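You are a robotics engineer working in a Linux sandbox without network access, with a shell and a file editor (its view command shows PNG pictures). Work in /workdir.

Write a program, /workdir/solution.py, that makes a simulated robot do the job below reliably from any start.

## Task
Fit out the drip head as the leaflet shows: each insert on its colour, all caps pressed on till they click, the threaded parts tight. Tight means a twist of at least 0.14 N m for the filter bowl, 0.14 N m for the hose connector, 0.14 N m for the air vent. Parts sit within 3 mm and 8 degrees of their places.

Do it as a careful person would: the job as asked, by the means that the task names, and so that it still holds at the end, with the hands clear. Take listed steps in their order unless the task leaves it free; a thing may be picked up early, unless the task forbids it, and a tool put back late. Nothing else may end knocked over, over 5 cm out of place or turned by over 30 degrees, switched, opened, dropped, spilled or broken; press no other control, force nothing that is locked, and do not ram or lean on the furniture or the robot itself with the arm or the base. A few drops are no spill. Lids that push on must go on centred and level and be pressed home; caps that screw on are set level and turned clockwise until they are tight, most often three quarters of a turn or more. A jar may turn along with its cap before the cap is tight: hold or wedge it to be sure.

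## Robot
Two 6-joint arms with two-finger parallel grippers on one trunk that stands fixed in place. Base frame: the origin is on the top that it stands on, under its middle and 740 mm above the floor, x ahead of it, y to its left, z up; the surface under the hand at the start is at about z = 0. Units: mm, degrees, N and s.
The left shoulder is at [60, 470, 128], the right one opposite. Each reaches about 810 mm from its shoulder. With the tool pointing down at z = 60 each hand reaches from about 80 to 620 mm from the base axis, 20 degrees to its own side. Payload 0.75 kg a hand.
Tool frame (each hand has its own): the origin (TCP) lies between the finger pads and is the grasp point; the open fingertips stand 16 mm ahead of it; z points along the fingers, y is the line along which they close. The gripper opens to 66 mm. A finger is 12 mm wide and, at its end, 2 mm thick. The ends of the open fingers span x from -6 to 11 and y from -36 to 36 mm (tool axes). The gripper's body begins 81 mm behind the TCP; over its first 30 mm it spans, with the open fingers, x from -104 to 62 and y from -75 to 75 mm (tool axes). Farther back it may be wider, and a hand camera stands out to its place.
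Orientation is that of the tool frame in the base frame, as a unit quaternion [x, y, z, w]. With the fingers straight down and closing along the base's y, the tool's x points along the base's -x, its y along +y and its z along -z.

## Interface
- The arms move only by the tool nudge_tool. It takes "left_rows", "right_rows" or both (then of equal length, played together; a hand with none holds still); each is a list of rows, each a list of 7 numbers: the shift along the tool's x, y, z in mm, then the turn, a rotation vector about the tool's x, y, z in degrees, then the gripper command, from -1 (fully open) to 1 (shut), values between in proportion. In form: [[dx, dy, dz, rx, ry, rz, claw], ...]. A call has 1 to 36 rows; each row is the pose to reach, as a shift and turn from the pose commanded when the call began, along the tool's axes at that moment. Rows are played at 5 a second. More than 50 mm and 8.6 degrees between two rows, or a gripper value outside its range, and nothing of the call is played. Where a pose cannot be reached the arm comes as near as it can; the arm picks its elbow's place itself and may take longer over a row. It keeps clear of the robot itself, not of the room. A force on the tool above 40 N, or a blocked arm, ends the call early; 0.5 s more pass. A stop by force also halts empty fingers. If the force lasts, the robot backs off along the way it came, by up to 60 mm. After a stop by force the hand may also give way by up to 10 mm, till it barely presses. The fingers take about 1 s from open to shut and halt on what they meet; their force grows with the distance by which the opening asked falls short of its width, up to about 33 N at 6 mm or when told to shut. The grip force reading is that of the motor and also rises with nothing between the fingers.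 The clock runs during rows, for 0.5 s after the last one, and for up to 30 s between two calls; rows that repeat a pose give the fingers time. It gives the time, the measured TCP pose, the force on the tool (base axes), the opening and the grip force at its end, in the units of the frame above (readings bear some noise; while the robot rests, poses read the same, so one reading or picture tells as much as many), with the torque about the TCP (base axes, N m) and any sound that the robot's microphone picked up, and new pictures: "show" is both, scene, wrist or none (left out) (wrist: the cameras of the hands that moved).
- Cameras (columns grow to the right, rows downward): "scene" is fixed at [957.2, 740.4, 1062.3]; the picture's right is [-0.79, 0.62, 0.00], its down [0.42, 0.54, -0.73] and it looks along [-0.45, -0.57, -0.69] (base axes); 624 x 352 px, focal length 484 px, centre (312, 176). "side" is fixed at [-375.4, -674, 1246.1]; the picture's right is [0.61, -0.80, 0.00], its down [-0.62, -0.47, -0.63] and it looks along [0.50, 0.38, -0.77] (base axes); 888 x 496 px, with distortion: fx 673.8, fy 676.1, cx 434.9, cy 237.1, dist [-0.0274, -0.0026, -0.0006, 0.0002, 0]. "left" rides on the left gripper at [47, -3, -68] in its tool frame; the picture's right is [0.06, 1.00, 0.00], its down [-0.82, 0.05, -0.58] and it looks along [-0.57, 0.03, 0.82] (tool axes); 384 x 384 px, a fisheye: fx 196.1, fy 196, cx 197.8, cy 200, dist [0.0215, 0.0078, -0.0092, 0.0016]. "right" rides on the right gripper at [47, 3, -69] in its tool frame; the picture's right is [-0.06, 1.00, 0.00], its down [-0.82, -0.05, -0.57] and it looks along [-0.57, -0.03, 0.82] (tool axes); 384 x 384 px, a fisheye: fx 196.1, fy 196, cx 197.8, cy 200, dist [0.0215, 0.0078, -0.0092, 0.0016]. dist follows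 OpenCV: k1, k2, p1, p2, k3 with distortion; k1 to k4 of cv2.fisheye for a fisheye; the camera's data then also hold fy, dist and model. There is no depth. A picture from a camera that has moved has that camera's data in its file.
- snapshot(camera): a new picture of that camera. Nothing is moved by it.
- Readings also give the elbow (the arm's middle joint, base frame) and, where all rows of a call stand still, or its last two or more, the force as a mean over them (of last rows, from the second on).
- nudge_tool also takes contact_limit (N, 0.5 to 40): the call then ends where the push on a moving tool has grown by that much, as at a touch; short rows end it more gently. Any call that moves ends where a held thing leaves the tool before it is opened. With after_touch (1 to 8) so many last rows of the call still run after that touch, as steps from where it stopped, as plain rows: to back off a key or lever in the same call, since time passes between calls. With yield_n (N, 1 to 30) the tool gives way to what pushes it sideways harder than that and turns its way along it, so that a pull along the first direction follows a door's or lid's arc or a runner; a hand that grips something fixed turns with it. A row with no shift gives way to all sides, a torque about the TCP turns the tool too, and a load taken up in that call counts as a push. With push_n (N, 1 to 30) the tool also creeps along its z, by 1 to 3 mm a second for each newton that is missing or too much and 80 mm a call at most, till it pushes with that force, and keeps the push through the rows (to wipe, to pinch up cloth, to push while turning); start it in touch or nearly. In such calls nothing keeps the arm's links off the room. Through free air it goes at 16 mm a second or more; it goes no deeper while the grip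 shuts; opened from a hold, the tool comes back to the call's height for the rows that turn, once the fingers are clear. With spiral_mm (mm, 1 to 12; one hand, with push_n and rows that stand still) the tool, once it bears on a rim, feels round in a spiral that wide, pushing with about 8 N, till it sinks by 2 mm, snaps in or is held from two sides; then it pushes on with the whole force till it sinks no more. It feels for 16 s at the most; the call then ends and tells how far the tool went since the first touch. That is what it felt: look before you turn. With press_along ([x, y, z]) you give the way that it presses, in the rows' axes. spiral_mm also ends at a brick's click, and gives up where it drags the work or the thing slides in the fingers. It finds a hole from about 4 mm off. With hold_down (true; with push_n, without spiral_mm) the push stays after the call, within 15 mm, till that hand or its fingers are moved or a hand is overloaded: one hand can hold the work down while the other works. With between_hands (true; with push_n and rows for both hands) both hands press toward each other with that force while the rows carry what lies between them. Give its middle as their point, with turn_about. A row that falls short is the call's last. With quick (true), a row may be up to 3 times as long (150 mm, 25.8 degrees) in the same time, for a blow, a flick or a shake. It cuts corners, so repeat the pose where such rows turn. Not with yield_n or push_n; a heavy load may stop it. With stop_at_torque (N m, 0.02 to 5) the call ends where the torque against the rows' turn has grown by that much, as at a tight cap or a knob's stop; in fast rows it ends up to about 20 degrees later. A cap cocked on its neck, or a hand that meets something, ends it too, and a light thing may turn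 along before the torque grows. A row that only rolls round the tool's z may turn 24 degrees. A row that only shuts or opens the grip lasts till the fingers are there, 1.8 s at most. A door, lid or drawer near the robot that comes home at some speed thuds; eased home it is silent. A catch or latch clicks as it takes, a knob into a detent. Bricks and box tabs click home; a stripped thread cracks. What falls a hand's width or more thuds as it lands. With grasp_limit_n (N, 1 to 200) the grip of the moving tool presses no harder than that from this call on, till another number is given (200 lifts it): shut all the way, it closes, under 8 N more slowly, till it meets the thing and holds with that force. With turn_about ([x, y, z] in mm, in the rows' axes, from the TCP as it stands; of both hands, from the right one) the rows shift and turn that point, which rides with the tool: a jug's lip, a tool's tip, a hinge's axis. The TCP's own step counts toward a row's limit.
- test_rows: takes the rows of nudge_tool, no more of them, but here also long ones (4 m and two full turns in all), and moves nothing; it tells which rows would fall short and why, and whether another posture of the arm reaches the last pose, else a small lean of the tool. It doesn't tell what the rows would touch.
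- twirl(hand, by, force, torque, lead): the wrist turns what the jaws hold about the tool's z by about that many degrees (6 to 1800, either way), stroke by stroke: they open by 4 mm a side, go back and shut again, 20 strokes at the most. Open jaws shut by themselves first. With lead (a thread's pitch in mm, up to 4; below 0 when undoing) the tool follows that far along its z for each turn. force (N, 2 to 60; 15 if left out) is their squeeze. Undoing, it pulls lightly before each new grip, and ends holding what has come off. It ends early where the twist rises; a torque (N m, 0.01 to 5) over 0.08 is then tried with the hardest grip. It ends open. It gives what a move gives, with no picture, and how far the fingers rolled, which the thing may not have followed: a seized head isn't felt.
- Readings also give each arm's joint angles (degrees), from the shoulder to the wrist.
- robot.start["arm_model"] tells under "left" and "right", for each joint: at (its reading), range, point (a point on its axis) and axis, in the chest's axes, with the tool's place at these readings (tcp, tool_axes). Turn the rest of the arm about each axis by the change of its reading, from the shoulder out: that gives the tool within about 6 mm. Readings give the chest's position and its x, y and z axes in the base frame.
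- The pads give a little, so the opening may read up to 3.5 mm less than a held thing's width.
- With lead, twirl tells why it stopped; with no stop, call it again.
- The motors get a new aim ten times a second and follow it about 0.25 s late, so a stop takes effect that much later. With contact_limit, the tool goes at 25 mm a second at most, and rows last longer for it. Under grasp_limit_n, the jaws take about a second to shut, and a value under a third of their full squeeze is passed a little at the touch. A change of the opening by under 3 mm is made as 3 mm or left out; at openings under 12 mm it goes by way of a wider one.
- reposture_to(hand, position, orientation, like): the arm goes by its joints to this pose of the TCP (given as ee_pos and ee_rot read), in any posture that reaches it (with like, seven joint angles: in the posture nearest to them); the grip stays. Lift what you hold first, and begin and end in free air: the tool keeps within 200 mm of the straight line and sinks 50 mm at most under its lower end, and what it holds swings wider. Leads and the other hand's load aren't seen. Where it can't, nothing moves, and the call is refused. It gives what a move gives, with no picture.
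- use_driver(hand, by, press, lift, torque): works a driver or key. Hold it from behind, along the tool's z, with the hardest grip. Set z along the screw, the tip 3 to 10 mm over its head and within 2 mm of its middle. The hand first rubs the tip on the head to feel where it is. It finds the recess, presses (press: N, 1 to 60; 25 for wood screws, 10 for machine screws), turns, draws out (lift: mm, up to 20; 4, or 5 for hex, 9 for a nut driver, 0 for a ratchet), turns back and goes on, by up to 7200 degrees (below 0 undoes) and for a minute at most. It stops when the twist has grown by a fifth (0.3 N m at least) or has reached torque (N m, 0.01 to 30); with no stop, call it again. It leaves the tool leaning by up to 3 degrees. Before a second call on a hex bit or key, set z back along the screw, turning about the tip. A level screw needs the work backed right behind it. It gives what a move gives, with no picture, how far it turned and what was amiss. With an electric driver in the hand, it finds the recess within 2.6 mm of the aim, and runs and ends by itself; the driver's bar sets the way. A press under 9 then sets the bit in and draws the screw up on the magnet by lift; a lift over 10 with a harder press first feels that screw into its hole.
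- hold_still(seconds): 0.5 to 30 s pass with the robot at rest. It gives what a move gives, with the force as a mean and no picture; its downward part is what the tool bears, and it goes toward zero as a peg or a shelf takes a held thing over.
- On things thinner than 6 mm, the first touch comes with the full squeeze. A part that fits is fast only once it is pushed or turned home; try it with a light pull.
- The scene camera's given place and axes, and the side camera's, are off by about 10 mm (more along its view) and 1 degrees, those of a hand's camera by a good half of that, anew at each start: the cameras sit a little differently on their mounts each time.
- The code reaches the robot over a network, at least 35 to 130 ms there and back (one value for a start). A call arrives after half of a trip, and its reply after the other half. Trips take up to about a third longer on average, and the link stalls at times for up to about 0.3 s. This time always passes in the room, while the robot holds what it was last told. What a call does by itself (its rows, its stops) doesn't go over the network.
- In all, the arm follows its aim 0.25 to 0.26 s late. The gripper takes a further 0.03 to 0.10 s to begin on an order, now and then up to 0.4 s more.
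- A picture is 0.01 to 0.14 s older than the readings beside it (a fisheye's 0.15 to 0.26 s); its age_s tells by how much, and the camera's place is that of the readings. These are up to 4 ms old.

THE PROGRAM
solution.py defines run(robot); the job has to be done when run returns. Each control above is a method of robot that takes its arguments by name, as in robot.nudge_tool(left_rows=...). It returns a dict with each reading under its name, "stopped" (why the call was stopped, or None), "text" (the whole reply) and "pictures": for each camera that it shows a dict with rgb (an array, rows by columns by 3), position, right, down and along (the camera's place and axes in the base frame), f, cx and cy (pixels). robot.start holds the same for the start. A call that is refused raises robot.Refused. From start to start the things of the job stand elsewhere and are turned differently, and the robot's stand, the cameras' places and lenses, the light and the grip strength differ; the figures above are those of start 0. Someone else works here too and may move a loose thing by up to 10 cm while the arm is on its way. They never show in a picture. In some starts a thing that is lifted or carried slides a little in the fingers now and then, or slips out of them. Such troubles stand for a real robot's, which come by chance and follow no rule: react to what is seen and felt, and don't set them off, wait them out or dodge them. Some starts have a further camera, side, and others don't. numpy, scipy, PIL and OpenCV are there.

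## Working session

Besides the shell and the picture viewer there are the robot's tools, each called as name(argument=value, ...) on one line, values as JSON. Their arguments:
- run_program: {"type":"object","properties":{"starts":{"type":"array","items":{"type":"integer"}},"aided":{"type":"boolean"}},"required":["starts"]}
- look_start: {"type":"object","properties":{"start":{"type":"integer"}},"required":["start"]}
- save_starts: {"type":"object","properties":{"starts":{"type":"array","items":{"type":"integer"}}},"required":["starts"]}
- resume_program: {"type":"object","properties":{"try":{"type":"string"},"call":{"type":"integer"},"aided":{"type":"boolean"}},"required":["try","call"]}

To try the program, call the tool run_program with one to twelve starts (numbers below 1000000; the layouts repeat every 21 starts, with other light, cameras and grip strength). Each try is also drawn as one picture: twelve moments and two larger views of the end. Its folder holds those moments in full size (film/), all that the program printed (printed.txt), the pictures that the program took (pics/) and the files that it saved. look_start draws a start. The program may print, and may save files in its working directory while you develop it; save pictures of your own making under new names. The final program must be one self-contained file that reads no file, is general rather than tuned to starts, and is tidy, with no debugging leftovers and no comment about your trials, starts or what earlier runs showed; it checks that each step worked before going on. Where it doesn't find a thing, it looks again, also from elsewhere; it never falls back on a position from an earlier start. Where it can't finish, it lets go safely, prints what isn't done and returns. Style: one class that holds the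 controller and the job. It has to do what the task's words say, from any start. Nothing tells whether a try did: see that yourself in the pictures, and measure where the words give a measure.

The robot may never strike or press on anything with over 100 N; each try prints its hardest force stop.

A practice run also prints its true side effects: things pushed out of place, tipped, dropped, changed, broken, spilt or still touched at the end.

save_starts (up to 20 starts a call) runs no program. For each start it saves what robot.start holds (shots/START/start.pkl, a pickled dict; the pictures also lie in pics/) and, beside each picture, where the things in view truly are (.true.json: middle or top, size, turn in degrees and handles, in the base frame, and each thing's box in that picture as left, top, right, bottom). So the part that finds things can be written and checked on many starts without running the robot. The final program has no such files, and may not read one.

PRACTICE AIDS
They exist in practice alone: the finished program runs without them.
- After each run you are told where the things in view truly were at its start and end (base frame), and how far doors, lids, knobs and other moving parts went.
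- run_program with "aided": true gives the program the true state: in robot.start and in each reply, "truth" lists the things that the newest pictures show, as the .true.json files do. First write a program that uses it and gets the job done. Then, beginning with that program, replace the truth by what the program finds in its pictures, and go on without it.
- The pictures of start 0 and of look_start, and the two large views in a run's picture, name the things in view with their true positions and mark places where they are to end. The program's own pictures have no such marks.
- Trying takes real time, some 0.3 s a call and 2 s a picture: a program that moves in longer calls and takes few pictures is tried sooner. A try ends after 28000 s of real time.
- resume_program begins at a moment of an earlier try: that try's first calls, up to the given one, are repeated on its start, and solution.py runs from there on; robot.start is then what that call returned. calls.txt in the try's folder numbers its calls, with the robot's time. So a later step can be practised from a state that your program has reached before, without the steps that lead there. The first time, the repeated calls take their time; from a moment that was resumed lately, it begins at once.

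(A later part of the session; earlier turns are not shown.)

```bash
cd /workdir && cat src/c_core.py src/d_survey.py
```

```text
class DripHeadJob:
    """The controller of both arms and the job that they do."""

    class Setback(Exception):
        """A step did not work out; it may be tried again."""

    def __init__(self, robot):
        self.robot = robot
        self.reading = robot.start
        self.arms = {hand: self.new_arm(hand) for hand in HANDS}
        self.head = None
        self.sightings = []
        self.fitted = []
        self.parts = []
        self.wood_seen = np.zeros(MAP_SIZE, bool)
        self.walls = self.table = self.rack = None
        self.cells = np.stack(np.meshgrid(*map(np.arange, (*MAP_SIZE, 1)), indexing="ij"), -1)[:, :, 0] * MAP_CELL + MAP_CORNER
        self.chance = np.random.default_rng(0)

    def new_arm(self, hand):
        camera = self.reading["pictures"][hand]
        tool = pose(self.reading[hand + "_ee_pos"], Rotation.from_quat(self.reading[hand + "_ee_rot"]).as_matrix())
        seen = pose(camera["position"], turn(rotvec(np.array([camera["right"], camera["down"], camera["along"]]).T)))
        mount = np.linalg.inv(tool) @ seen
        rays = unproject(camera, np.stack(np.meshgrid(*map(np.arange, camera["rgb"].shape[1::-1])), -1))
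        return Record(given_mount=mount, mount=mount, offsets=np.zeros(6), local=np.eye(4),
                      command=pose(tool[:3, 3] + 3.5 * UP, tool[:3, :3]), doubt=0.8,
                      opening=FULL_OPENING, held=None, hold=None, rays=rays, finger_fits=[])

    # ------------------------------------------------------------------ motion

    def call(self, name, **arguments):
        reply = getattr(self.robot, name)(**arguments)
        if "left_ee_pos" in reply:
            self.reading = reply
        return reply

    def joints(self, hand):
        """The joint angles as read, sharpened by the finer reading of the tool's place."""
        coarse = np.delete(np.array(self.reading[hand + "_joint angles"], float), 2) * JOINT_SIGN[hand]
        rates = tool_rates(hand, coarse)
        miss = self.reading[hand + "_ee_pos"] - forward(hand, coarse)[:3, 3]
        return coarse + rates @ np.linalg.solve(rates.T @ rates + 3 * np.eye(3), miss)

    def width(self, hand):
        return self.reading[hand + "_gripper_width"]

    def tool(self, hand):
        """Where the tool truly is: the calibrated arm, corrected by the last look at the head."""
        arm = self.arms[hand]
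        return forward(hand, self.joints(hand) + arm.offsets) @ arm.local

    def send(self, hand, aims, show="none", **options):
        """Sends rows for the commanded poses, in as many calls as it takes, and keeps track of the last."""
        arm, poses = self.arms[hand], []
        claw = 1 - 2 * arm.opening / FULL_OPENING
        for start, aim in zip([arm.command, *aims], aims):
            poses += self.between(start, aim, 48, 8.3)
        while poses:
            batch, poses = poses[:36], poses[36:]
            rows = [[*row.tolist(), claw] for row in unstep(np.linalg.inv(arm.command) @ batch).round(4)]
            reply = self.call("nudge_tool", **{hand + "_rows": rows}, show="none" if poses else show, **options)
            arm.command = pose(batch[-1][:3, 3], turn(rotvec(batch[-1][:3, :3])))
            if reply["stopped"] or any("reach" in key for key in reply):
                arm.command, arm.doubt = forward(hand, self.joints(hand)), 0.7
                break
        return reply

    def play(self, hand, poses, opening=None, rest=0, push=0.0, free=False, **options):
        """Moves through true poses, one a row, leading each joint by its sag and its friction play.

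        With push (N, one value or one a row) the joints are led further, by as much as presses straight down that hard.
        Where the tool ends in free air, its miss corrects the record of the commanded pose.
        """
        arm, now = self.arms[hand], self.joints(hand)
        if opening is not None:
            arm.opening = float(np.clip(opening, 0, FULL_OPENING))
        path = inverse(hand, np.array(poses) @ np.linalg.inv(arm.local)) - arm.offsets
        sag, play = slack(now)
        lag, aims = np.clip(inverse(hand, arm.command) + sag - now, -play, play), []
        for change, joints, force in zip(np.diff(path, axis=0, prepend=now[None]), path, np.broadcast_to(push, len(path))):
            sag, play = slack(joints)
            lag = np.clip(lag + change * play / 0.1, -play, play)
            torques = -force * np.degrees(tool_rates(hand, joints, PINCH)[:, 2]) / 1000
            aims.append(joints - sag + lag + torques / JOINT_STIFFNESS)
        reply = self.send(hand, forward(hand, np.array(aims + aims[-1:] * rest)), **options)
        if free and not reply["stopped"]:
            miss = np.clip(self.joints(hand) - path[-1], -1, 1)
            arm.command, arm.doubt = forward(hand, inverse(hand, arm.command) + arm.doubt * miss), max(0.3, 0.6 * arm.doubt)
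        return reply

    def between(self, start, goal, stride, swing=6.5):
        """Poses along the straight way, the start left out."""
        shift, spin = goal[:3, 3] - start[:3, 3], rotvec(goal[:3, :3] @ start[:3, :3].T)
        count = int(max(1, np.ceil(np.linalg.norm(shift) / stride), np.ceil(np.linalg.norm(spin) / swing)))
        return [pose(start[:3, 3] + k / count * shift, turn(k / count * spin) @ start[:3, :3]) for k in range(1, count + 1)]

    def go(self, hand, *goals, stride=38.0, opening=None, look=False):
        """Moves through the goals in free air; gives the view from the last one if asked to look."""
        poses = [self.tool(hand)]
        for goal in goals:
            poses += self.between(poses[-1], goal, stride)
        return self.follow(hand, poses[1:], opening, look)

    def follow(self, hand, poses, opening=None, look=False):
        reply = self.play(hand, poses, opening, free=True, **({"show": "wrist", "rest": 1} if look else {}))
        if reply["stopped"]:
            raise self.Setback(f"the {hand} hand was stopped: {reply['stopped']}")
        if np.linalg.norm(self.tool(hand)[:3, 3] - poses[-1][:3, 3]) > 30:
            raise self.Setback(f"the {hand} hand fell short of its goal")
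        if look:
            return self.view(hand, reply) if hand in reply["pictures"] else self.snap(hand)

    def sweep(self, hand, start, goal):
        """Poses along the joints' even way between two poses, without the sag of that way."""
        joints = inverse(hand, np.array([start, goal]))
        for count in range(1, 200):
            share = np.linspace(0, 1, count + 1)
            poses = forward(hand, joints[0] + share[:, None] * (joints[1] - joints[0]))
            poses[:, 2, 3] = np.maximum(poses[:, 2, 3], np.interp(share, (0, 1), (start[2, 3], goal[2, 3])))
            strides = unstep(np.linalg.inv(poses[:-1]) @ poses[1:])
            if np.linalg.norm(strides[:, :3], axis=1).max() < 36 and np.linalg.norm(strides[:, 3:], axis=1).max() < 7:
                break
        return [*poses[1:-1], goal]

    def raised(self, hand, low, height):
        """The pose above this one at the height, or as near to that as the arm reaches."""
        ladder = shifted(low, np.linspace(max(0, height - low[2, 3]), 0, 20)[:, None] * UP)
        reached = joint_margin(hand, ladder) > 5
        return ladder[reached.argmax()] if reached.any() else low

    def travel(self, hand, goal, opening=None, look=False):
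        """Moves up, over all things and down to the goal, drawing the arm in where the way is narrow."""
        arm, start = self.arms[hand], self.tool(hand)
        height = max([66] + [c[4] for c in self.head_solids()]) + 40 + (GRIPS[arm.held.kind][0] if arm.held else 0)
        ways = []
        if np.linalg.norm((goal - start)[:2, 3]) < 15 and np.linalg.norm(rotvec(goal[:3, :3] @ start[:3, :3].T)) < 12:
            return self.go(hand, goal, stride=20, opening=opening, look=look)
        for higher, nearer in ((0, 0), (0, 60), (60, 0), (60, 130), (130, 130)):
            above_start, above_goal = (self.raised(hand, end, height + higher) for end in (start, goal))
            over = self.sweep(hand, above_start, above_goal)
            if nearer:
                via = over[(len(over) - 1) // 2]
                via = shifted(via, nearer * unit((SHOULDER[hand] - via[:3, 3]) * (1, 1, 0)))
                if joint_margin(hand, via) < 0:
                    continue
                over = self.sweep(hand, above_start, via) + self.sweep(hand, via, above_goal)
            up = self.between(start, above_start, 30) if above_start[2, 3] > start[2, 3] + 8 else []
            down = self.between(above_goal, goal, 25) if above_goal[2, 3] > goal[2, 3] else []
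            ways.append((self.clearance(np.array(over), arm.opening, arm.held, carried=arm.hold).min(), up + over + down))
            if ways[-1][0] > 15:
                break
        return self.follow(hand, max(ways, key=lambda way: way[0])[1], opening, look)

    def grip(self, hand, opening, rest=0, **options):
        arm = self.arms[hand]
        arm.opening = float(np.clip(opening, 0, FULL_OPENING))
        return self.send(hand, np.array([arm.command] * (1 + rest)), **options)

    # ------------------------------------------------------------------ pictures

    def snap(self, hand):
        return self.view(hand, self.call("snapshot", camera=hand))

    def view(self, hand, reply):
        """A hand camera's picture, balanced on the table's wood, with the arm's state at that time."""
        arm, lens = self.arms[hand], reply["pictures"][hand]
        image = cv2.GaussianBlur(lens["rgb"].astype(np.float32), (0, 0), 0.5)
        view = Record(hand=hand, lens=lens, image=image, joints=self.joints(hand), width=self.width(hand),
                      camera=self.tool(hand) @ arm.mount)
        view.free = view.beyond_hand = self.past_the_hand(view)
        if arm.held:
            view.free = view.free * ~grown(silhouette(view, self.tool(hand) @ arm.hold, SHAPES[arm.held.kind]), 6)
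        red, green, blue = image[view.free > 0].T
        woody = (red > 1.1 * green) & (red < 1.6 * green) & (green > 1.15 * blue) & (green < 2.4 * blue) & (red > 90)
        if woody.sum() > 500:
            image *= (WOOD / np.median(image[view.free > 0][woody], 0)).astype(np.float32)
        view.tints = tints(image)
        return view

    def past_the_hand(self, view):
        """1 where the picture shows something other than the lens's rim or the gripper."""
        arm = self.arms[view.hand]
        shade = ((arm.rays[..., 2] < 0.47) | (arm.rays @ arm.mount[2, :3] < 0.1)).astype(np.uint8)
        for side in (-1, 1):
            for corners in FINGER_SHADE:
                rim = np.concatenate(np.linspace(corners, np.roll(corners, -1, 0), 8, endpoint=False, axis=1))
                rim = (rim + (0, view.width / 2, 0)) * (1, side, 1)
                cv2.fillPoly(shade, [project(view.lens, carry(np.linalg.inv(arm.mount), rim)).round().astype(np.int32)], 1)
        shade[[0, -1]] = shade[:, [0, -1]] = 1
        return 1 - cv2.dilate(shade, np.ones((5, 5), np.uint8)).astype(np.float32)

    # ------------------------------------------------------------------ calibration

    def measure_mount(self, view):
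        """Finds where the camera sits on its hand from the outlines of the empty fingers."""
        arm = self.arms[view.hand]
        points = np.vstack([np.linspace(a, b, n) for a, b, n in FINGER_EDGES]) + (0, view.width / 2, 0)
        tangents = np.vstack([np.tile(unit(np.subtract(b, a)), (n, 1)) for a, b, n in FINGER_EDGES])
        points, tangents = np.vstack([points, points * (1, -1, 1)]), np.vstack([tangents, tangents * (-1, 1, -1)])

        def edges(body, _=None):
            return (points, *image_normals(view.lens, body, points, tangents), np.full((len(points), 3), 60.0))

        origin = pose(arm.given_mount[:3, 3])
        guesses = np.stack(np.meshgrid(*(np.arange(-n, n + 1, 3.0) for n in (15, 12, 21))), -1).reshape(-1, 3)
        pixels = project(view.lens, (points - origin[:3, 3] - guesses[:, None]) @ arm.given_mount[:3, :3])
        across, light = 4 * edges(np.linalg.inv(arm.given_mount))[2], np.log(view.image.mean(2) + 30)
        support = np.clip(sample(light, pixels + across) - sample(light, pixels - across), -0.7, 0.7).sum(1)
        guess = shifted(arm.given_mount, guesses[support.argmax()])
        fit = track(view, np.linalg.inv(guess), edges, (6, 6, 6, 0.6, 0.6, 0.6), (6, 4, 3, 2, 2), origin)
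        if fit.share < 0.5:
            return False
        arm.finger_fits.append((np.linalg.inv(fit.pose), origin, self.weights(fit.information, 0.15, 0.2)))
        if len(arm.finger_fits) == 1:
            arm.mount = arm.finger_fits[0][0]
        return True

    @staticmethod
    def weights(information, shift, swing):
        """Whitens the misses of a fitted pose, allowing for this much error of the model as well."""
        spread = np.linalg.inv(information + 1e-4 * np.eye(6)) + np.diag([shift ** 2] * 3 + [swing ** 2] * 3)
        return np.linalg.cholesky(np.linalg.inv(spread)).T

    def head_solids(self):
        return HEAD_CYLINDERS + [c for part in self.fitted for c in placed(SHAPES[part.kind], *part.seat)]

    def head_edges(self, view, body):
        cylinders = self.head_solids()
        eye, axes = np.linalg.inv(body)[:3, 3], body[:3, :3]
        points, tangents, owners = edge_points(eye, HEAD_CYLINDERS, HEAD_BOXES[:2])
        on_box = owners >= len(HEAD_CYLINDERS)
        owners = owners + on_box * (len(cylinders) - len(HEAD_CYLINDERS))
        pixels, normals = image_normals(view.lens, body, points, tangents)
        keep = sample(view.free, pixels) > 0.99
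        points, pixels, normals, owners, on_box = (a[keep] for a in (points, pixels, normals, owners, on_box))
        paints = np.array([COLOURS[c[5]] for c in cylinders] + [COLOURS["grey"]] * len(HEAD_BOXES) + [COLOURS["board"]])
        hits = [cast(eye, unproject(view.lens, pixels + s * normals) @ axes, cylinders, HEAD_BOXES) for s in (-2.2, -0.6, 0.6, 2.2)]
        colours = [paints[index] * np.where(end, 1, 0.72)[:, None] for _, index, end in hits]
        distance = np.linalg.norm(points - eye, axis=1)
        seen = (((hits[1][1] == owners) | (hits[2][1] == owners)) & (np.minimum(hits[1][0], hits[2][0]) > distance - 7)
                & np.all([(h[1] < len(HEAD_CYLINDERS)) | (h[1] >= len(cylinders)) for h in hits], 0))
        plain = np.all(colours[0] == colours[1], 1) & np.all(colours[2] == colours[3], 1)
        contrasts = colours[3] - colours[0]
        size = np.linalg.norm(contrasts, axis=1)
        keep = seen & np.where(on_box, size > 80, plain & (size > 28))
        return points[keep], pixels[keep], normals[keep], contrasts[keep]

    def sight_head(self, view, rough=False, head=None):
        """Measures the camera's pose against the head; what the arm's model lacks becomes its local correction."""
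        arm = self.arms[view.hand]
        modelled = forward(view.hand, view.joints + arm.offsets)
        body = np.linalg.inv(modelled @ arm.mount) @ (self.head if head is None else head)
        spread, reaches = ((12, 12, 12, 4, 4, 4), (10, 8, 6, 4, 3, 2, 2)) if rough else ((2, 2, 2, 0.5, 0.5, 0.5), (5, 3, 2))
        fit = track(view, body, lambda b, _: self.head_edges(view, b), spread, reaches, np.linalg.inv(body))
        if fit.count < 50 or fit.share < 0.45:
            return None
        view.camera = self.head @ np.linalg.inv(fit.pose)
        arm.local = np.linalg.inv(modelled) @ view.camera @ np.linalg.inv(arm.mount)
        return Record(hand=view.hand, joints=view.joints, head=fit.pose, weights=self.weights(fit.information, 0.6, 0.2),
                      count=fit.count, share=fit.share)

    def calibrate(self):
        """Solves for the head's place, the joint offsets and the cameras' mounts from all sightings."""
        def unpack(x):
            return pose((x[0], x[1], 0), axis_turn(2, x[2])), dict(zip(HANDS, x[3:].reshape(2, 12)))

        def mount(hand, errors):
            given = self.arms[hand].given_mount
            return pose(given[:3, 3] + errors[6:9], turn(errors[9:]) @ given[:3, :3])

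        def misses(x):
            head, errors = unpack(x)
            out = []
            for hand, arm in self.arms.items():
                out.append(errors[hand] / (1.1, 0.6, 0.6, 2.5, 2, 2.5, 6, 6, 9, 0.5, 0.5, 0.5))
                for measured, origin, weights in arm.finger_fits:
                    out.append(weights @ unstep(np.linalg.inv(origin) @ measured @ np.linalg.inv(mount(hand, errors[hand])) @ origin))
                own = [s for s in self.sightings if s.hand == hand]
                if own:
                    cameras = forward(hand, np.array([s.joints for s in own]) + errors[hand][:6]) @ mount(hand, errors[hand])
                    gaps = unstep(np.linalg.inv(cameras) @ head @ np.linalg.inv([s.head for s in own]))
                    out.append(np.einsum("nij,nj->ni", [s.weights for s in own], gaps).ravel())
            return np.concatenate(out)

        start = [*self.head[:2, 3], rotvec(self.head[:3, :3])[2]]
        for arm in self.arms.values():
            start += [*arm.offsets, *(arm.mount - arm.given_mount)[:3, 3], *rotvec(arm.mount[:3, :3] @ arm.given_mount[:3, :3].T)]
        self.head, errors = unpack(least_squares(misses, start, loss="soft_l1", f_scale=2, max_nfev=12).x)
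        for hand, arm in self.arms.items():
            arm.offsets, arm.mount, arm.local = errors[hand][:6], mount(hand, errors[hand]), np.eye(4)

    def spot_head(self, view):
        """The head's rough pose, from its pattern of coloured rings; None if it is not in view."""
        grid = level_grid(view, 39, 3.0, 150)
        maps = {c: cv2.GaussianBlur(sample(view.tints[c] * view.free, pixels_of(view, grid)), (0, 0), 2.5)
                for c in (*INSERTS, "grey")}
        marks = ([(x, y, np.minimum(maps[c], 0.2) + 0.2 * maps[c]) for x, y, c in OUTLETS if c in INSERTS]
                 + [(0, y, np.minimum(maps["grey"], 0.2)) for y in (-50, 0, 50)])
        support, head = best_placement(grid, marks, range(0, 360, 4))
        return head if support > 1.1 else None

    # ------------------------------------------------------------------ finding the head

    def overlook(self, hand, point, distance, swing=0.0, pitch=0.0):
        """The tool pose whose camera has this point in the middle of its free field."""
        axes = hand_axes(bearing(hand, point) + swing, pitch)
        return pose(np.asarray(point, float) - distance * axes[:, 2] - axes @ self.arms[hand].given_mount[:3, 3], axes)

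    def park(self, hand):
        goal = pose((300, np.sign(SHOULDER[hand][1]) * 440, 230), hand_axes(0))
        if np.linalg.norm((self.tool(hand) - goal)[:3, 3]) > 40:
            self.travel(hand, goal)

    def find_head(self):
        """Looks over the table till the head is found, first roughly and then by its edges."""
        for hand, x, y in (("right", 320, -110), ("left", 320, 90), ("right", 300, -260), ("left", 300, 260),
                           ("right", 200, -110), ("left", 200, 110)):
            point, swing = (x, y, 39), -bearing(hand, (x, y)) / 2
            for distance in (230, 200, 180):
                view = self.look_at(hand, point, distance, swing)
                self.head = view and self.spot_head(view)
                if self.head is None:
                    break
                centred = np.linalg.norm(self.head[:2, 3] - point[:2]) < 50
                sighting = self.sight_head(view, rough=True) if centred else None
                if sighting:
                    self.sightings.append(sighting)
                    self.calibrate()
                    return
                point = carry(self.head, (0, 0, 39))
        raise self.Setback("the drip head was not found")

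    def reachable_overlook(self, hand, point, distance, swing=0.0, pitch=0.0):
        """The same, with less swing and more pitch as far as the reach calls for it."""
        goals = [self.overlook(hand, point, distance, swing * share, pitch + more)
                 for share, mores in ((1, (0, 6, 12)), (0.6, (6, 12, 20)), (0.3, (12, 20, 28)), (0, (20, 28, 36, 44))) for more in mores]
        return next((goal for goal in goals if joint_margin(hand, goal) > 8), None)

    def look_at(self, hand, point, distance, swing=0.0, pitch=0.0):
        """The view of a point from above; None if this hand can't get there safely."""
        goal = self.reachable_overlook(hand, point, distance, swing, pitch)
        if goal is None or self.clearance(goal[None], FULL_OPENING)[0] < 10:
            return None
        self.park(HANDS[hand == "left"])
        return self.travel(hand, goal, FULL_OPENING, look=True)

    def calibrate_arm(self, hand):
        """Sights the head from several postures."""
        side = np.sign(SHOULDER[hand][1])
        for y, distance, swing, pitch in ((10, 200, 30, 0), (40, 150, 60, 0), (0, 150, 85, 10), (30, 170, 10, 25),
                                          (50, 140, -15, 0), (30, 160, -55, 5), (60, 190, 30, -8)):
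            point = carry(self.head, (0, side * y + 20 * (side > 0), 39))
            view = self.look_at(hand, point, distance, side * swing, pitch)
            if view:
                self.measure_mount(view)
                self.learn_from(view)
        if sum(s.hand == hand for s in self.sightings) < 4:
            raise self.Setback(f"the {hand} hand could not be calibrated on the drip head")

    def learn_from(self, view):
        known = sum(s.hand == view.hand for s in self.sightings)
        sighting = self.sight_head(view, rough=known < 3)
        if sighting is None and known < 3 and (spotted := self.spot_head(view)) is not None:
            sighting = self.sight_head(view, rough=True, head=spotted)
        if sighting:
            self.sightings.append(sighting)
            self.calibrate()
```

```bash
cd /workdir && cat src/e_parts.py src/f_plan.py
```

```text
    # ------------------------------------------------------------------ finding the parts

    def head_masks(self, view):
        """The pixels of the head's coloured rings and fitted parts, and those of the whole head."""
        rings, whole = np.zeros((2, *view.free.shape), bool)
        for x, y, *cylinder in self.head_solids():
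            mask = whole if cylinder[3] in ("grey", "thread") else rings
            mask |= silhouette(view, self.head @ pose((x, y, 0)), [cylinder])
        for corners in HEAD_BOXES:
            whole |= shadow(view, carry(self.head, np.stack(np.meshgrid(*np.transpose(corners)), -1).reshape(-1, 3)))
        return grown(rings, 3), grown(rings | whole, 4)

    def boxes(self):
        """The flat-topped things on the table, each with the frame in which it is given."""
        return ([(self.head, box) for box in (*HEAD_BOXES, BOARD) if self.head is not None]
                + [(self.rack, RACK_PLATE)] * (self.rack is not None))

    def floor_at(self, spot):
        """The height of what lies under this spot."""
        return max([0.0] + [box[1][2] for frame, box in self.boxes() if box_gap(frame, box, (*spot[:2], 0)) < 0])

    def spot_rack(self, view):
        """Notes the rack's pose if the view shows its pattern of dark holes in wooden collars."""
        grid = level_grid(view, 22, 2.0, 120)
        pixels = pixels_of(view, grid)
        light = cv2.GaussianBlur(np.log(sample(view.image[..., 1], pixels) + 20), (0, 0), 0.6)
        wooden = sample(view.tints["wood"] * view.free, pixels)
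        ring = [(round(4.4 * np.cos(a)), round(4.4 * np.sin(a))) for a in np.arange(8) * np.pi / 4]
        holes = np.min([np.roll(light, at, (0, 1)) * np.roll(wooden, at, (0, 1)) for at in ring], 0) - light
        holes = cv2.dilate(np.clip(holes / 0.25, 0, 1), np.ones((2, 2), np.uint8)) + 0.1 * np.clip(holes, 0, 1)
        support, rack = best_placement(grid, [(x, y, holes) for x, y, *_ in RACK_COLLARS], range(0, 180, 2))
        if support > 4.6:
            self.rack = rack

    def survey(self, hand, turned=0):
        """Looks over this hand's side of the table and round the head."""
        side = np.sign(SHOULDER[hand][1])
        points = [SHOULDER[hand] * (1, 1, 0) + reach * axis_turn(2, -side * (angle + turned))[:, 0] for angle, reach in
                  ((28, 450), (4, 450), (2, 290), (4, 165), (50, 160), (92, 200), (86, 400), (64, 420), (55, 290), (28, 300))]
        points += [carry(self.head, (105, y, 0)) for y in ((-110, 0) if side < 0 else (220, 100))]
        for point in points:
            view = self.look_at(hand, point, 240 - turned, side * turned)
            if view:
                self.take_stock(view)

    def take_stock(self, view):
        """Adds what a view shows to the list of loose parts and to the map; gives the parts that it showed."""
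        self.spot_rack(view)
        rings, head = self.head_masks(view)
        eye, shown = view.camera[:3, 3], []
        for seen in self.spot_parts(view, rings, head):
            gaps = [np.linalg.norm((middle(seen) - middle(part))[:2]) / (1 if part.kind == seen.kind else 0.6)
                    for part in self.parts]
            weight = seen.score ** 2 * (200 / seen.distance) ** 2 * ((eye - middle(seen))[2] / seen.distance) ** 2
            if gaps and min(gaps) < 22:
                part = self.parts[int(np.argmin(gaps))]
            else:
                part = Record(kind=seen.kind, votes=0.0, quality=0.0, failures=0)
                self.parts.append(part)
            if part.kind != seen.kind:
                part.votes -= weight
                if part.votes > 0:
                    continue
                part.kind, part.votes, part.quality = seen.kind, 0.0, 0.0
            part.votes = min(part.votes + weight, 1.5)
            if weight > 0.7 * part.quality:
                part.pose, part.quality = seen.pose, weight
            shown.append(part)
        plain = (view.free > 0) & ~head
        for part in self.parts:
            area = silhouette(view, part.pose, SHAPES[part.kind])
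            ray = middle(part) - eye
            if (not among(part, shown) and angle_between(ray, -UP) < 45 and area.any()
                    and plain[grown(area, 3)].all() and view.tints["wood"][area].mean() > 0.8):
                part.votes -= 0.6 * (200 / np.linalg.norm(ray)) ** 2
        self.parts = [part for part in self.parts if part.votes > 0]
        self.map_table(view)
        return shown

    def map_table(self, view):
        wood = cv2.erode((view.tints["wood"] * view.free).astype(np.float32), np.ones((3, 3), np.uint8))
        self.wood_seen |= ((sample(wood, pixels_of(view, self.cells)) > 0.9)
                           & (angle_between(self.cells - view.camera[:3, 3], -UP) < 58))

    def raise_walls(self):
        """Takes all that is not the table's top for a wall: a leaning one ahead, like the leaflet, an upright one beside."""
        cells = self.cells
        table = self.wood_seen | (box_gap(self.head, BOARD, cells) < 10)
        for x, y, radius in ([(*c[:2], c[2] + 35) for c in STANDS]
                             + [(*middle(p)[:2], GRIPS[p.kind][1] / 2 + 10) for p in self.parts if p.votes > 0.3]):
            table |= np.hypot(cells[..., 0] - x, cells[..., 1] - y) < radius
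        table = cv2.morphologyEx(table.astype(np.uint8), cv2.MORPH_OPEN, np.ones((7, 7), np.uint8))
        labels = cv2.connectedComponents(table, connectivity=4)[1]
        table = labels == labels[tuple(((self.head[:3, 3] - MAP_CORNER) / MAP_CELL).astype(int)[:2])]
        wall = cv2.morphologyEx((~table & (cells[..., 0] > 60)).astype(np.uint8), cv2.MORPH_OPEN, np.ones((13, 13), np.uint8))
        inside, outside = (cv2.distanceTransform(m, cv2.DIST_L2, 5) * MAP_CELL for m in (wall, 1 - wall))
        self.walls, self.table = outside - inside, table

    def spot_parts(self, view, rings, head):
        """The loose parts that this view shows, each with the resting pose that best explains its patch of colour."""
        hidden, found = grown(view.free == 0, 1), []
        for tint, kinds in KINDS_BY_TINT.items():
            mask = view.tints[tint] & (view.free > 0) & ~(head | grown(view.tints["blue"], 2) if tint == "grey" else rings)
            mask = cv2.morphologyEx(mask.astype(np.uint8), cv2.MORPH_OPEN, np.ones((3, 3), np.uint8))
            for contour in cv2.findContours(mask, cv2.RETR_EXTERNAL, cv2.CHAIN_APPROX_NONE)[0]:
                patch = cv2.drawContours(np.zeros_like(mask), [contour], 0, 1, -1) > 0
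                if not 20 < patch.sum() < 30000 or (patch & hidden).any():
                    continue
                around = grown(patch, 6) & ~grown(patch, 3) & ~head & ~hidden
                if around.any() and view.tints["wood"][around].mean() < 0.45:
                    continue
                if tint == "grey":
                    dark = np.percentile(view.image[..., 1][patch], 40) < 0.72 * np.median(view.image[..., 1][grown(patch, 9) & ~patch])
                    kinds = ("blank", "bowl") if dark else ("cap",)
                part = self.explain(view, patch, kinds)
                if part and part.score > 0.5:
                    found.append(part)
        return found

    def explain(self, view, patch, kinds):
        """The part and resting pose whose outline overlaps the patch best."""
        centre, area, best = np.argwhere(patch).mean(0)[::-1], patch.sum(), None
        rough = on_level(view, centre, 15)
        if np.linalg.norm(rough - view.camera[:3, 3]) > 450 or angle_between(rough - view.camera[:3, 3], -UP) > 52:
            return None
        for kind in kinds:
            for tip, heading in [(0, 0)] + [(90, heading) for heading in range(0, 180, 15)]:
                shape, spot = SHAPES[kind] if tip else TINTED.get(kind, SHAPES[kind]), rough
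                for _ in range(3):
                    body = resting(kind, spot, self.floor_at(spot), tip, heading)
                    tinted = carry(body, (0, 0, (shape[0][1] + shape[-1][2]) / 2))
                    spot = spot + on_level(view, centre, tinted[2]) - tinted
                drawn = silhouette(view, body, shape)
                common = np.count_nonzero(drawn & patch)
                score = common / (np.count_nonzero(drawn) + area - common) - 0.08 * (tip > 0)
                if best is None or score > best.score:
                    best = Record(kind=kind, pose=body, score=score, distance=np.linalg.norm(spot - view.camera[:3, 3]))
        return best

    def sight_part(self, view, kind, body, spread, reaches, axes=np.eye(3)):
        """Fits a part's outline in the picture, from a pose in the base frame; None if it is not there.

        The spread is how far that pose may be off, along and about the given axes.
        """
        solids = placed(SHAPES[kind])
        colours = np.array([c[5] for c in solids] + ["none"])

        def edges(body, reach):
            eye = np.linalg.inv(body)[:3, 3]
            points, tangents, _ = edge_points(eye, solids, spacing=1.3)
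            pixels, normals = image_normals(view.lens, body, points, tangents)
            sides = [cast(eye, unproject(view.lens, pixels + s * normals) @ body[:3, :3], solids) for s in (0.3, -0.3)]
            contrasts = np.subtract(*(sample(view.image, pixels + s * (reach + 0.5) * normals) for s in (1, -1)))
            keep = ((colours[sides[0][1]] != colours[sides[1][1]]) & (sample(view.beyond_hand, pixels) > 0.99)
                    & (np.abs(np.sum(unit(points - eye) * tangents, 1)) < 0.985))
            return points[keep], pixels[keep], normals[keep], contrasts[keep]

        pivot = pose((0, 0, GRIPS[kind][0]), body[:3, :3].T @ axes)
        fit = track(view, np.linalg.inv(view.camera) @ body, edges, spread, reaches, pivot)
        fit.pose = view.camera @ fit.pose
        return fit if fit.count >= 15 and fit.share > 0.4 else None

    # ------------------------------------------------------------------ planning

    def clearance(self, tools, opening, ignored=None, carried=None):
        """For each tool pose, the room between the hand (with what it carries) and the nearest obstacle."""
        points, room = hand_points(opening)
        if carried is not None:
            points, room = np.vstack([points, carried[:3, 3]]), np.r_[room, GRIPS[ignored.kind][1] / 2]
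        points = np.einsum("nij,pj->npi", tools[:, :3, :3], points) + tools[:, None, :3, 3]
        solids = list(STANDS)
        for part in self.parts:
            if part is not ignored:
                length, radius = SHAPES[part.kind][-1][2], max(c[0] for c in SHAPES[part.kind])
                if abs(part.pose[2, 2]) > 0.7:
                    solids.append((*middle(part)[:2], radius, 0, middle(part)[2] + length / 2 + 8 * (part.kind == "cap")))
                else:
                    solids += [(x, y, radius + 1, 0, z + radius) for x, y, z in carry(part.pose, np.outer((0.1, 0.5, 0.9), length * UP))]
        gaps = [points[..., 2] + 5 * (room == 0)]
        if self.head is not None:
            solids += [(*carry(self.head, (x, y, 0))[:2], radius, 0, z1) for x, y, radius, _, z1, _ in self.head_solids()]
        if self.rack is not None:
            solids += [(*carry(self.rack, (x, y, 0))[:2], *rest) for x, y, *rest in RACK_COLLARS]
        gaps += [box_gap(frame, box, points) for frame, box in self.boxes()]
        if self.walls is not None:
            cells = np.clip((points - MAP_CORNER)[..., :2] / MAP_CELL, 0, np.subtract(MAP_SIZE, 1))
            lean = np.radians(np.where(np.abs(points[..., 1]) < SHOULDER["left"][1], 25, 0))
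            gaps.append(sample(self.walls, cells[..., ::-1]) * np.cos(lean) + points[..., 2] * np.sin(lean) - 5)
        low, high = points.min((0, 1)), points.max((0, 1))
        for x, y, radius, _, top in solids:
            if np.all(np.maximum(low - (x, y, top), (x, y, 0) - high) < (radius + 60, radius + 60, 60)):
                beside, above = np.hypot(points[..., 0] - x, points[..., 1] - y) - radius, points[..., 2] - top
                gaps.append(np.where((beside > 0) & (above > 0), np.hypot(beside, above), np.maximum(beside, above)))
        return (np.min(gaps, 0) - room).min(1)

    def best_tool(self, hand, part, bodies, hold, opening, rise=50):
        """The cost and pose of the best tool that has the part, at one of these poses, in this hold."""
        tools = np.concatenate([spun(body, np.arange(0, 360, 10.0)) for body in bodies]) @ np.linalg.inv(hold)
        tools = tools[(np.abs(tools[:, 2, 1]) < 0.2) & (tools[:, 2, 2] < -0.5)]
        margin = np.minimum(joint_margin(hand, tools), joint_margin(hand, shifted(tools, rise * UP)))
        tools, margin = tools[margin > 5], margin[margin > 5]
        if not len(tools):
            return np.inf, None
        joints, room = inverse(hand, tools), self.clearance(tools, opening, part)
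        cost = (np.where(room < 1, np.inf, 0.25 * np.maximum(8 - room, 0) ** 2) + 0.01 * np.maximum(25 - margin, 0) ** 2
                + np.abs(joints[:, 5]) / 120 + np.abs(joints[:, 3]) / 40
                + 1.5 * part.failures * self.chance.random(len(tools)))
        return cost.min(), tools[cost.argmin()]

    def plan_move(self, part, start, goal, slants, hands=HANDS):
        """The best hand, hold and tool poses to take a part from one pose to an upright one; None if there is none."""
        bodies, width, best = [start], GRIPS[part.kind][1], None
        if part.kind in (*INSERTS, "screen") and abs(start[2, 2]) < 0.7:
            bodies.append(start @ pose(SHAPES[part.kind][-1][2] * UP, axis_turn(1, 180)))
        for hand in hands:
            for slant in slants:
                hold = nominal_hold(part.kind, slant)
                placing, place = self.best_tool(hand, part, [goal], hold, width + 7, 55)
                for spare, extra in ((16, 0), (9, 2)) if placing < np.inf else ():
                    picking, pick = self.best_tool(hand, part, bodies, hold, width + spare)
                    cost = picking + placing + extra + abs(slant) / 12
                    if cost < (best.cost if best else np.inf):
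                        best = Record(cost=cost, hand=hand, hold=hold, pick=pick, place=place, goal=goal,
                                      opening=min(width + spare, FULL_OPENING))
                    if picking < 2:
                        break
        return best

    def plan(self, part, seat):
        """The move that takes a part to its seat or, where no hand can do that, to a free spot from which one can."""
        level = (0,) if part.kind in THREADED else (0, 12, 24, -12)
        upright = part.pose[2, 2] > 0.7
        direct = self.plan_move(part, part.pose, seat, level) if upright else None
        if direct and direct.cost < 12:
            return direct
        options = [direct] if direct else []
        for spot in self.free_spots(part, seat):
            rest = resting(part.kind, spot)
            first = self.plan_move(part, part.pose, rest, (0, 15, 30, 42, -15, -30) if upright else (45, -45, 52, -38))
            second = first and self.plan_move(part, rest, seat, level)
            if second:
                first.cost += second.cost + 6
                options.append(first)
            if len(options) > 3:
                break
        if not options:
            raise self.Setback(f"there is no safe way to move the {part.kind} part")
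        return min(options, key=lambda move: move.cost)

    def free_spots(self, part, seat, count=14):
        """Roomy spots on the table, the handiest first."""
        taken = ~self.table | np.any([box_gap(frame, box, self.cells) < 0 for frame, box in self.boxes()], 0)
        for x, y, radius in [c[:3] for c in STANDS] + [(*middle(p)[:2], 20) for p in self.parts if p is not part]:
            taken |= np.hypot(self.cells[..., 0] - x, self.cells[..., 1] - y) < radius
        room = cv2.distanceTransform((~taken).astype(np.uint8), cv2.DIST_L2, 5) * MAP_CELL
        detour = sum(np.linalg.norm(self.cells - end, axis=-1) for end in (middle(part), seat[:3, 3]))
        merit, spots = np.where(room > 40, np.minimum(room, 80) - detour / 12, -np.inf), []
        while len(spots) < count and merit.max() > -np.inf:
            spots.append(self.cells[np.unravel_index(merit.argmax(), MAP_SIZE)])
            merit[np.linalg.norm(self.cells - spots[-1], axis=-1) < 60] = -np.inf
        return spots
```

```bash
cd /workdir && cat src/g_hands.py src/h_job.py; cat dev.py; cat solution.py
```

```text
    # ------------------------------------------------------------------ picking up

    def inspect(self, point, distance=190):
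        """Takes stock of what lies round a point, with the nearer free hand that gets there."""
        for hand in sorted(HANDS, key=lambda hand: np.linalg.norm(SHOULDER[hand] - point)):
            for swing in (self.chance.uniform(-40, 40), 0, 70, -70):
                view = not self.arms[hand].held and self.look_at(hand, point, distance, swing)
                if view:
                    return self.take_stock(view)
        return []

    def locate(self, view, part, reaches):
        """Measures a loose part's pose by its outline; False if the view doesn't show it."""
        lying = abs(part.pose[2, 2]) < 0.7
        fit = self.sight_part(view, part.kind, part.pose, (4, 4, 1.2, 0.01, 0.01, 10 if lying else 0.01), reaches)
        if fit is None:
            return False
        tint = next(tint for tint, kinds in KINDS_BY_TINT.items() if part.kind in kinds)
        area = silhouette(view, fit.pose, TINTED.get(part.kind, SHAPES[part.kind])) & (view.free > 0)
        if not area.any() or view.tints[tint][area].mean() < 0.3:
            return False
        part.pose, part.quality, part.votes = fit.pose, 2.0, 1.5
        return True

    def pick(self, part, move):
        """Takes a part between the fingertips and lifts it, correcting the aim on the way down."""
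        hand, arm, kind, planned = move.hand, self.arms[move.hand], part.kind, part.pose
        self.park(HANDS[hand == "left"])
        arm.local = np.eye(4)
        hover = max(40, 75 - carry(move.pick, PINCH)[2])
        view = self.travel(hand, self.raised(hand, move.pick, move.pick[2, 3] + hover), move.opening, look=True)
        part.quality = 0.0
        self.take_stock(view)
        if not (among(part, self.parts) and part.kind == kind and self.locate(view, part, (8, 6, 4, 3, 2, 2))):
            part.votes, part.quality = min(part.votes, 0.3), 0.0
            raise self.Setback(f"the {kind} part is not where it was seen")
        tool = displacement(kind, planned, part.pose) @ move.pick
        change = unstep(np.linalg.inv(move.pick) @ tool)
        if (np.linalg.norm(change[:3]) > 12 or np.linalg.norm(change[3:]) > 15 or joint_margin(hand, tool) < 2
                or self.clearance(tool[None], move.opening, part)[0] < 0):
            raise self.Setback(f"the {kind} part has to be taken another way")
        self.locate(self.go(hand, shifted(tool, 15 * UP), stride=10, look=True), part, (4, 3, 2, 2))
        tool = displacement(kind, planned, part.pose) @ move.pick
        self.descend(hand, tool, free=True)
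        if np.linalg.norm(carry(self.tool(hand), PINCH) - carry(tool, PINCH)) > 4:
            raise self.Setback(f"the fingers did not get down round the {kind} part")
        body = tool @ move.hold
        self.grip(hand, 0)
        self.parts = [other for other in self.parts if other is not part]
        arm.held, arm.hold = part, np.linalg.inv(self.tool(hand)) @ body
        arm.hold[1, 3] = 0
        self.check_grip(hand)
        self.measure_hold(self.go(hand, self.raised(hand, tool, tool[2, 3] + 45), stride=12, look=True), 1.0)

    def check_grip(self, hand):
        kind = self.arms[hand].held.kind
        if not -4.5 < self.width(hand) - GRIPS[kind][1] < 2.5:
            raise self.Setback(f"the {kind} part is not in the {hand} hand as it should be")

    def measure_hold(self, view, doubt):
        """Measures how the part sits in the fingers: about as before, unless a slip explains the picture better."""
        arm, tool = self.arms[view.hand], self.tool(view.hand)
        self.check_grip(view.hand)
        same, slipped = (self.sight_part(view, arm.held.kind, tool @ arm.hold, spread, reaches, tool[:3, :3])
                         for spread, reaches in ((doubt * np.array([1, 0.5, 0.7, 0.7, 1.5, 0.01]), (4, 3, 2, 2)),
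                                                 ((2.5, 0.4, 4, 0.7, 8, 0.01), (10, 8, 6, 4, 3, 2, 2))))
        fit = slipped if slipped and slipped.count > 1.3 * (same.count if same else 0) else same
        if fit:
            arm.hold = np.linalg.inv(tool) @ fit.pose
        return fit

    # ------------------------------------------------------------------ putting down

    def descend(self, hand, goal, stride=3.5, **options):
        """Goes down in even steps, which the joints follow best, and sideways to the goal's line at the first of them."""
        drop = self.tool(hand)[2, 3] - goal[2, 3]
        count = int(max(1, round(abs(drop) / stride)))
        reply = self.play(hand, shifted(goal, np.linspace(drop, 0, count + 1)[1:, None] * UP), **options)
        if reply["stopped"]:
            raise self.Setback(f"the {hand} hand was stopped: {reply['stopped']}")
        return reply

    def foot(self, hand):
        return (self.tool(hand) @ self.arms[hand].hold)[:3, 3]

    def holding(self, hand, body, height):
        """The tool pose that has the held part at this upright pose, with its foot at this height."""
        return shifted(body, (height - body[2, 3]) * UP) @ np.linalg.inv(self.arms[hand].hold)

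    def release(self, hand):
        """Takes the push off, opens the fingers a little and rises; gives the view from there."""
        arm, tool = self.arms[hand], self.tool(hand)
        self.play(hand, [tool])
        self.grip(hand, self.width(hand) + 10)
        arm.held = arm.hold = None
        return self.go(hand, self.raised(hand, tool, tool[2, 3] + 45), stride=10, look=True)

    def set_down(self, hand, body):
        """Stands the held part on a free spot of the table."""
        part = self.arms[hand].held
        self.measure_hold(self.travel(hand, self.holding(hand, body, 25), look=True), 0.4)
        self.descend(hand, self.holding(hand, body, -1.5))
        part.pose, part.quality = resting(part.kind, self.foot(hand)), 0.0
        view = self.release(hand)
        self.parts.append(part)
        self.take_stock(view)

    def enter(self, hand, body):
        """Lowers the held part into, or over, its place on the head; if it lands on the rim, aims afresh."""
        kind = self.arms[hand].held.kind
        entry = ENTRY[kind]
        hover = max(entry + 17, {"cap": 82, "bowl": 108}.get(kind, 0))
        view = self.travel(hand, self.holding(hand, body, hover), look=True)
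        for trial in range(8):
            self.sight_head(view)
            self.measure_hold(view, 0.4 if trial == 0 else 1.0)
            aim = shifted(body, 1.2 * (trial > 1) * axis_turn(2, 150 * trial)[:, 0])
            self.descend(hand, self.holding(hand, aim, entry + 4), free=True)
            self.descend(hand, self.holding(hand, aim, entry - 6))
            if self.foot(hand)[2] < entry - 3:
                return
            view = self.go(hand, self.holding(hand, body, hover), stride=6, look=True)
        raise self.Setback(f"the {kind} part would not go into its place")

    def press(self, hand, body, force):
        """Pushes the held part straight down toward its home; tells whether a click was heard."""
        home = HOME[self.arms[hand].held.kind]
        goal = self.holding(hand, body, home)
        reply = self.play(hand, [goal] * 5, push=np.linspace(0, force, 5))
        return "snap" in str(reply.get("heard"))

    def install(self, hand, body):
        part = self.arms[hand].held
        self.enter(hand, body)
        if part.kind in THREADED:
            self.screw(hand, body)
        else:
            self.descend(hand, self.holding(hand, body, HOME[part.kind]))
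            if part.kind in ("cap", "blank"):
                if not any(self.press(hand, body, force) for force in (12, 22, 28)):
                    raise self.Setback(f"the {part.kind} part did not click")
        part.seat = carry(np.linalg.inv(self.head), body[:3, 3])
        self.fitted.append(part)
        return self.release(hand)

    # ------------------------------------------------------------------ the job

    def get_ready(self):
        for hand in HANDS:
            self.measure_mount(self.view(hand, self.robot.start))
        self.find_head()
        for hand in HANDS:
            self.calibrate_arm(hand)
        for hand in HANDS[::-1]:
            self.survey(hand)
        self.raise_walls()

    def choose(self, kind):
        """The loose part of this kind that is surest to be there."""
        for turned in (12, -12, 24, None):
            known = [part for part in self.parts if part.kind == kind and self.on_table(part)]
            for part in sorted(known, key=lambda part: part.failures - min(part.votes, 0.6) - (part.pose[2, 2] > 0.7)):
                if part.quality < 0.25 and among(part, self.parts):
                    if not among(part, self.inspect(middle(part))):
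                        self.parts = [other for other in self.parts if other is not part]
                if among(part, self.parts) and part.kind == kind:
                    return part
            if turned is not None:
                for hand in HANDS[::-1]:
                    self.survey(hand, turned)
        raise self.Setback(f"no {kind} part was found")

    def on_table(self, part):
        cell = np.clip((middle(part) - MAP_CORNER)[:2] / MAP_CELL, 0, np.subtract(MAP_SIZE, 1)).round().astype(int)
        return grown(self.table, 5)[tuple(cell)]

    def fit(self, kind, spot):
        """Brings one part to its seat on the head."""
        seat, part = self.head @ pose((*spot, HOME[kind])), None
        for attempt in range(10):
            try:
                if part is None or not among(part, self.parts) or part.kind != kind or part.quality < 0.25:
                    part = self.choose(kind)
                move = self.plan(part, seat)
                self.pick(part, move)
                if move.goal is seat:
                    return self.install(move.hand, move.place @ move.hold)
                self.set_down(move.hand, move.place @ move.hold)
            except self.Setback as setback:
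                self.recover(setback, part)
        raise self.Setback(f"the {kind} part could not be fitted")

    def recover(self, setback, part):
        if part:
            part.failures += 1
        for hand, arm in self.arms.items():
            if arm.held:
                raise setback
            tool = self.tool(hand)
            if tool[2, 3] < 80:
                self.go(hand, self.raised(hand, tool, 90), stride=12)
"""Development harness: logs all calls, saves checkpoints."""
import pickle, time, os, traceback, copy
import numpy as np
np.set_printoptions(precision=2, suppress=True, linewidth=200)
def make(Base):
    class Dev(Base):
        def __init__(s, robot, resume=None):
            s.log = [('start', {}, pickle.load(open(os.path.dirname(resume) + '/log.pkl', 'rb'))[2] if resume else robot.start, '')]; s.tag = ''; s.n = 0; s.known = {}
            if resume: s.robot = robot
            else: super().__init__(robot)
            if resume:
                d = pickle.load(open(resume, 'rb')); s.__dict__.update(d); s.reading = robot.start
                from core import forward, slack
                for h, a in s.arms.items():
                    if not hasattr(a, 'command'): q = s.joints(h); a.command = forward(h, q - slack(q)[0]); a.doubt = .9
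            s.truth = robot.start.get('truth'); s.t0 = time.time(); s.lf = open('log.pkl', 'wb'); pickle.dump(s.log[0], s.lf)
        def call(s, name, **k):
            r = super().call(name, **k); s.n += 1
            if 'truth' in r: s.truth = r['truth']
            st = {h: dict(offsets=a.offsets, mount=a.mount, local=a.local) for h, a in s.arms.items()}
            st['head'] = s.head; st['n'] = s.n
            pickle.dump((name, k, r, s.tag, st), s.lf); s.lf.flush()
            return r
        def checkpoint(s, name=''):
            d = {k: v for k, v in s.__dict__.items() if k not in ('robot', 'log', 'lf', 'reading')}
            pickle.dump(d, open(f'state_{s.n}.pkl', 'wb')); s.say('checkpoint', s.n, name)
        def say(s, *a):
            with open('dev.txt', 'a') as f: print(f"[{s.n} t{s.reading['clock']:.0f}]", *a, file=f)
    return Dev
def readlog(path):
    out = []
    with open(path, 'rb') as f:
        while True:
            try: out.append(pickle.load(f))
            except (EOFError, pickle.UnpicklingError): return out
def traced(Base):
    from core import unstep, carry, middle, PINCH, angle_between, UP, HANDS
    class T(make(Base)):
        def call(s, name, **k):
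            r = super().call(name, **k)
            extra = {x: r[x] for x in r if x in ('stopped', 'heard') and r[x] or 'reach' in x}
            if extra: s.say('   !', extra)
            return r
        def near(s, p, d=30):
            T = [t for t in (s.truth or []) if np.linalg.norm(np.array(t['centre'])[:2] - p[:2]) < d]
            return [(t['name'][:9], t['centre'], t['tilt'], t['foot_top_z']) for t in T]
        def plan(s, part, seat):
            m = super().plan(part, seat)
            s.say('plan', part.kind, middle(part), 'up' if part.pose[2, 2] > .7 else 'LYING', m.hand, 'slant', round(np.degrees(np.arctan2(m.hold[0, 2], -m.hold[2, 2]))), 'cost', round(m.cost, 1), 'direct' if m.goal is seat else f'RELAY {m.goal[:3,3]}')
            return m
        def locate(s, view, part, *a, **k):
            old = part.pose; ok = super().locate(view, part, *a, **k); s.say('  locate', ok, part.pose[:3, 3], 'moved', (part.pose - old)[:3, 3]); return ok
        def measure_hold(s, view, *a):
            arm = s.arms[view.hand]; old = arm.hold; f = super().measure_hold(view, *a)
            s.say('  hold', arm.hold[:3, 3], arm.hold[:2, 2], 'd', (arm.hold - old)[:3, 3], f and (f.count, round(float(f.share), 2)), 'w', s.width(view.hand)); return f
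        def sight_head(s, view, *a, **k):
            r = super().sight_head(view, *a, **k)
            if s.walls is not None: s.say('  head', r and (r.count, round(float(r.share), 2)), unstep(s.arms[view.hand].local))
            return r
        def state(s, hand, goal=None):
            arm = s.arms[hand]; P = arm.hold[:3, 3] if arm.held else PINCH; t = s.tool(hand); out = ['z %.1f' % carry(t, P)[2]]
            if goal is not None: out += ['err', carry(t, P) - carry(goal, P), 'tilt %.1f' % angle_between(t[:3, 2], goal[:3, 2])]
            return out + ['F', s.reading[hand + '_force'], 'M', s.reading[hand + '_moment']]
        def descend(s, hand, goal, *a, **k):
            r = super().descend(hand, goal, *a, **k); s.say('  desc', *s.state(hand, goal)); return r
        def press(s, hand, body, force, *a, **k):
            r = super().press(hand, body, force, *a, **k); s.say('  press', force, r, *s.state(hand, s.holding(hand, body, body[2, 3]))); return r
        def release(s, hand, *a, **k):
            p = s.foot(hand); v = super().release(hand, *a, **k); s.say('  released', s.near(p)); return v
        def recover(s, setback, *a, **k):
            s.say('SETBACK', setback); return super().recover(setback, *a, **k)
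        def fit(s, kind, spot, *a, **k):
            s.tag = kind; s.say('=====', kind, spot); r = super().fit(kind, spot, *a, **k); s.checkpoint(); return r
        def get_ready(s):
            s.tag = 'survey'; super().get_ready()
            for h, a in s.arms.items(): s.say(h, 'offs', a.offsets, (a.mount - a.given_mount)[:3, 3])
            s.say('head', unstep(s.head), [(p.kind, *middle(p).round().astype(int).tolist(), round(float(p.votes), 2)) for p in s.parts]); s.checkpoint()
    return T
import sys,os; sys.path.insert(0,'/workdir')
from core import *
import dev, traceback
START=int(os.getcwd().split('start')[-1])
class J(dev.traced(DripHeadJob)):
    def go(s,hand,*goals,**k):
        r=super().go(hand,*goals,**k); s.say('  go',*s.state(hand,goals[-1])); return r
    def screw(s,hand,body):
        arm=s.arms[hand]; kind=arm.held.kind
        z0=s.foot(hand)[2]
        for stroke in range(12):
            z=s.foot(hand)[2]; tight=0
            for k in range(6):
                P=[s.holding(hand,spun(body,-(k*15+5*i)),z) for i in range(1,4)]
                r=s.play(hand,P,push=5,show='wrist' if k==5 else 'none')
                lag=(inverse(hand,arm.command)-s.joints(hand))[5]
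                s.say('  turn',stroke,k,'lag6 %.2f'%lag,*s.state(hand,P[-1]),'w',s.width(hand),r[hand+'_grasp_force'])
                if abs(s.reading[hand+'_moment'][2])>.3: tight=1; break
            if tight: s.snap(hand); s.say('tight',s.near(s.foot(hand))); return
            t=s.tool(hand); s.play(hand,[t]); s.grip(hand,s.width(hand)+10); s.say('   ',s.near(s.foot(hand)))
            z=s.foot(hand)[2]; s.play(hand,[s.holding(hand,spun(body,-(90-7.5*i)),z) for i in range(1,13)]); s.grip(hand,0)
    def enter(s,hand,body):
        kind=s.arms[hand].held.kind
        if kind not in THREADED: return super().enter(hand,body)
        view=s.travel(hand,s.holding(hand,body,108 if kind=='bowl' else 67),look=True); s.sight_head(view); s.measure_hold(view,.4)
        for z in (56,49,45,42):
            s.descend(hand,s.holding(hand,body,z),free=z>50)
            if s.foot(hand)[2]>z+2.5: break
        s.snap(hand); s.say('   ',s.near(s.foot(hand)))
    def install(s,hand,body):
        if s.arms[hand].held.kind in THREADED:
            B=spun(body,np.arange(0,360,5.)); T=np.array([s.holding(hand,b,44) for b in B])
            room=np.where(joint_margin(hand,T)>3,s.clearance(T,GRIPS[s.arms[hand].held.kind][1]+10),-9)
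            s.say('room',room.round().astype(int).tolist()); 
            m=np.min([np.roll(np.minimum(room,12),k) for k in range(19)],0)-np.abs(inverse(hand,T)[:,5])/300; body=B[m.argmax()]; s.say('start',m.argmax(),m.max())
        return super().install(hand,body)
def run(robot):
    s=J(robot,resume='/workdir/runs/009_start9/state_59.pkl')
    try:
        for kind,spot in [('bowl',SOCKET)]+list(STUDS.items()): s.fit(kind,spot)
    except Exception: s.say(traceback.format_exc())
```

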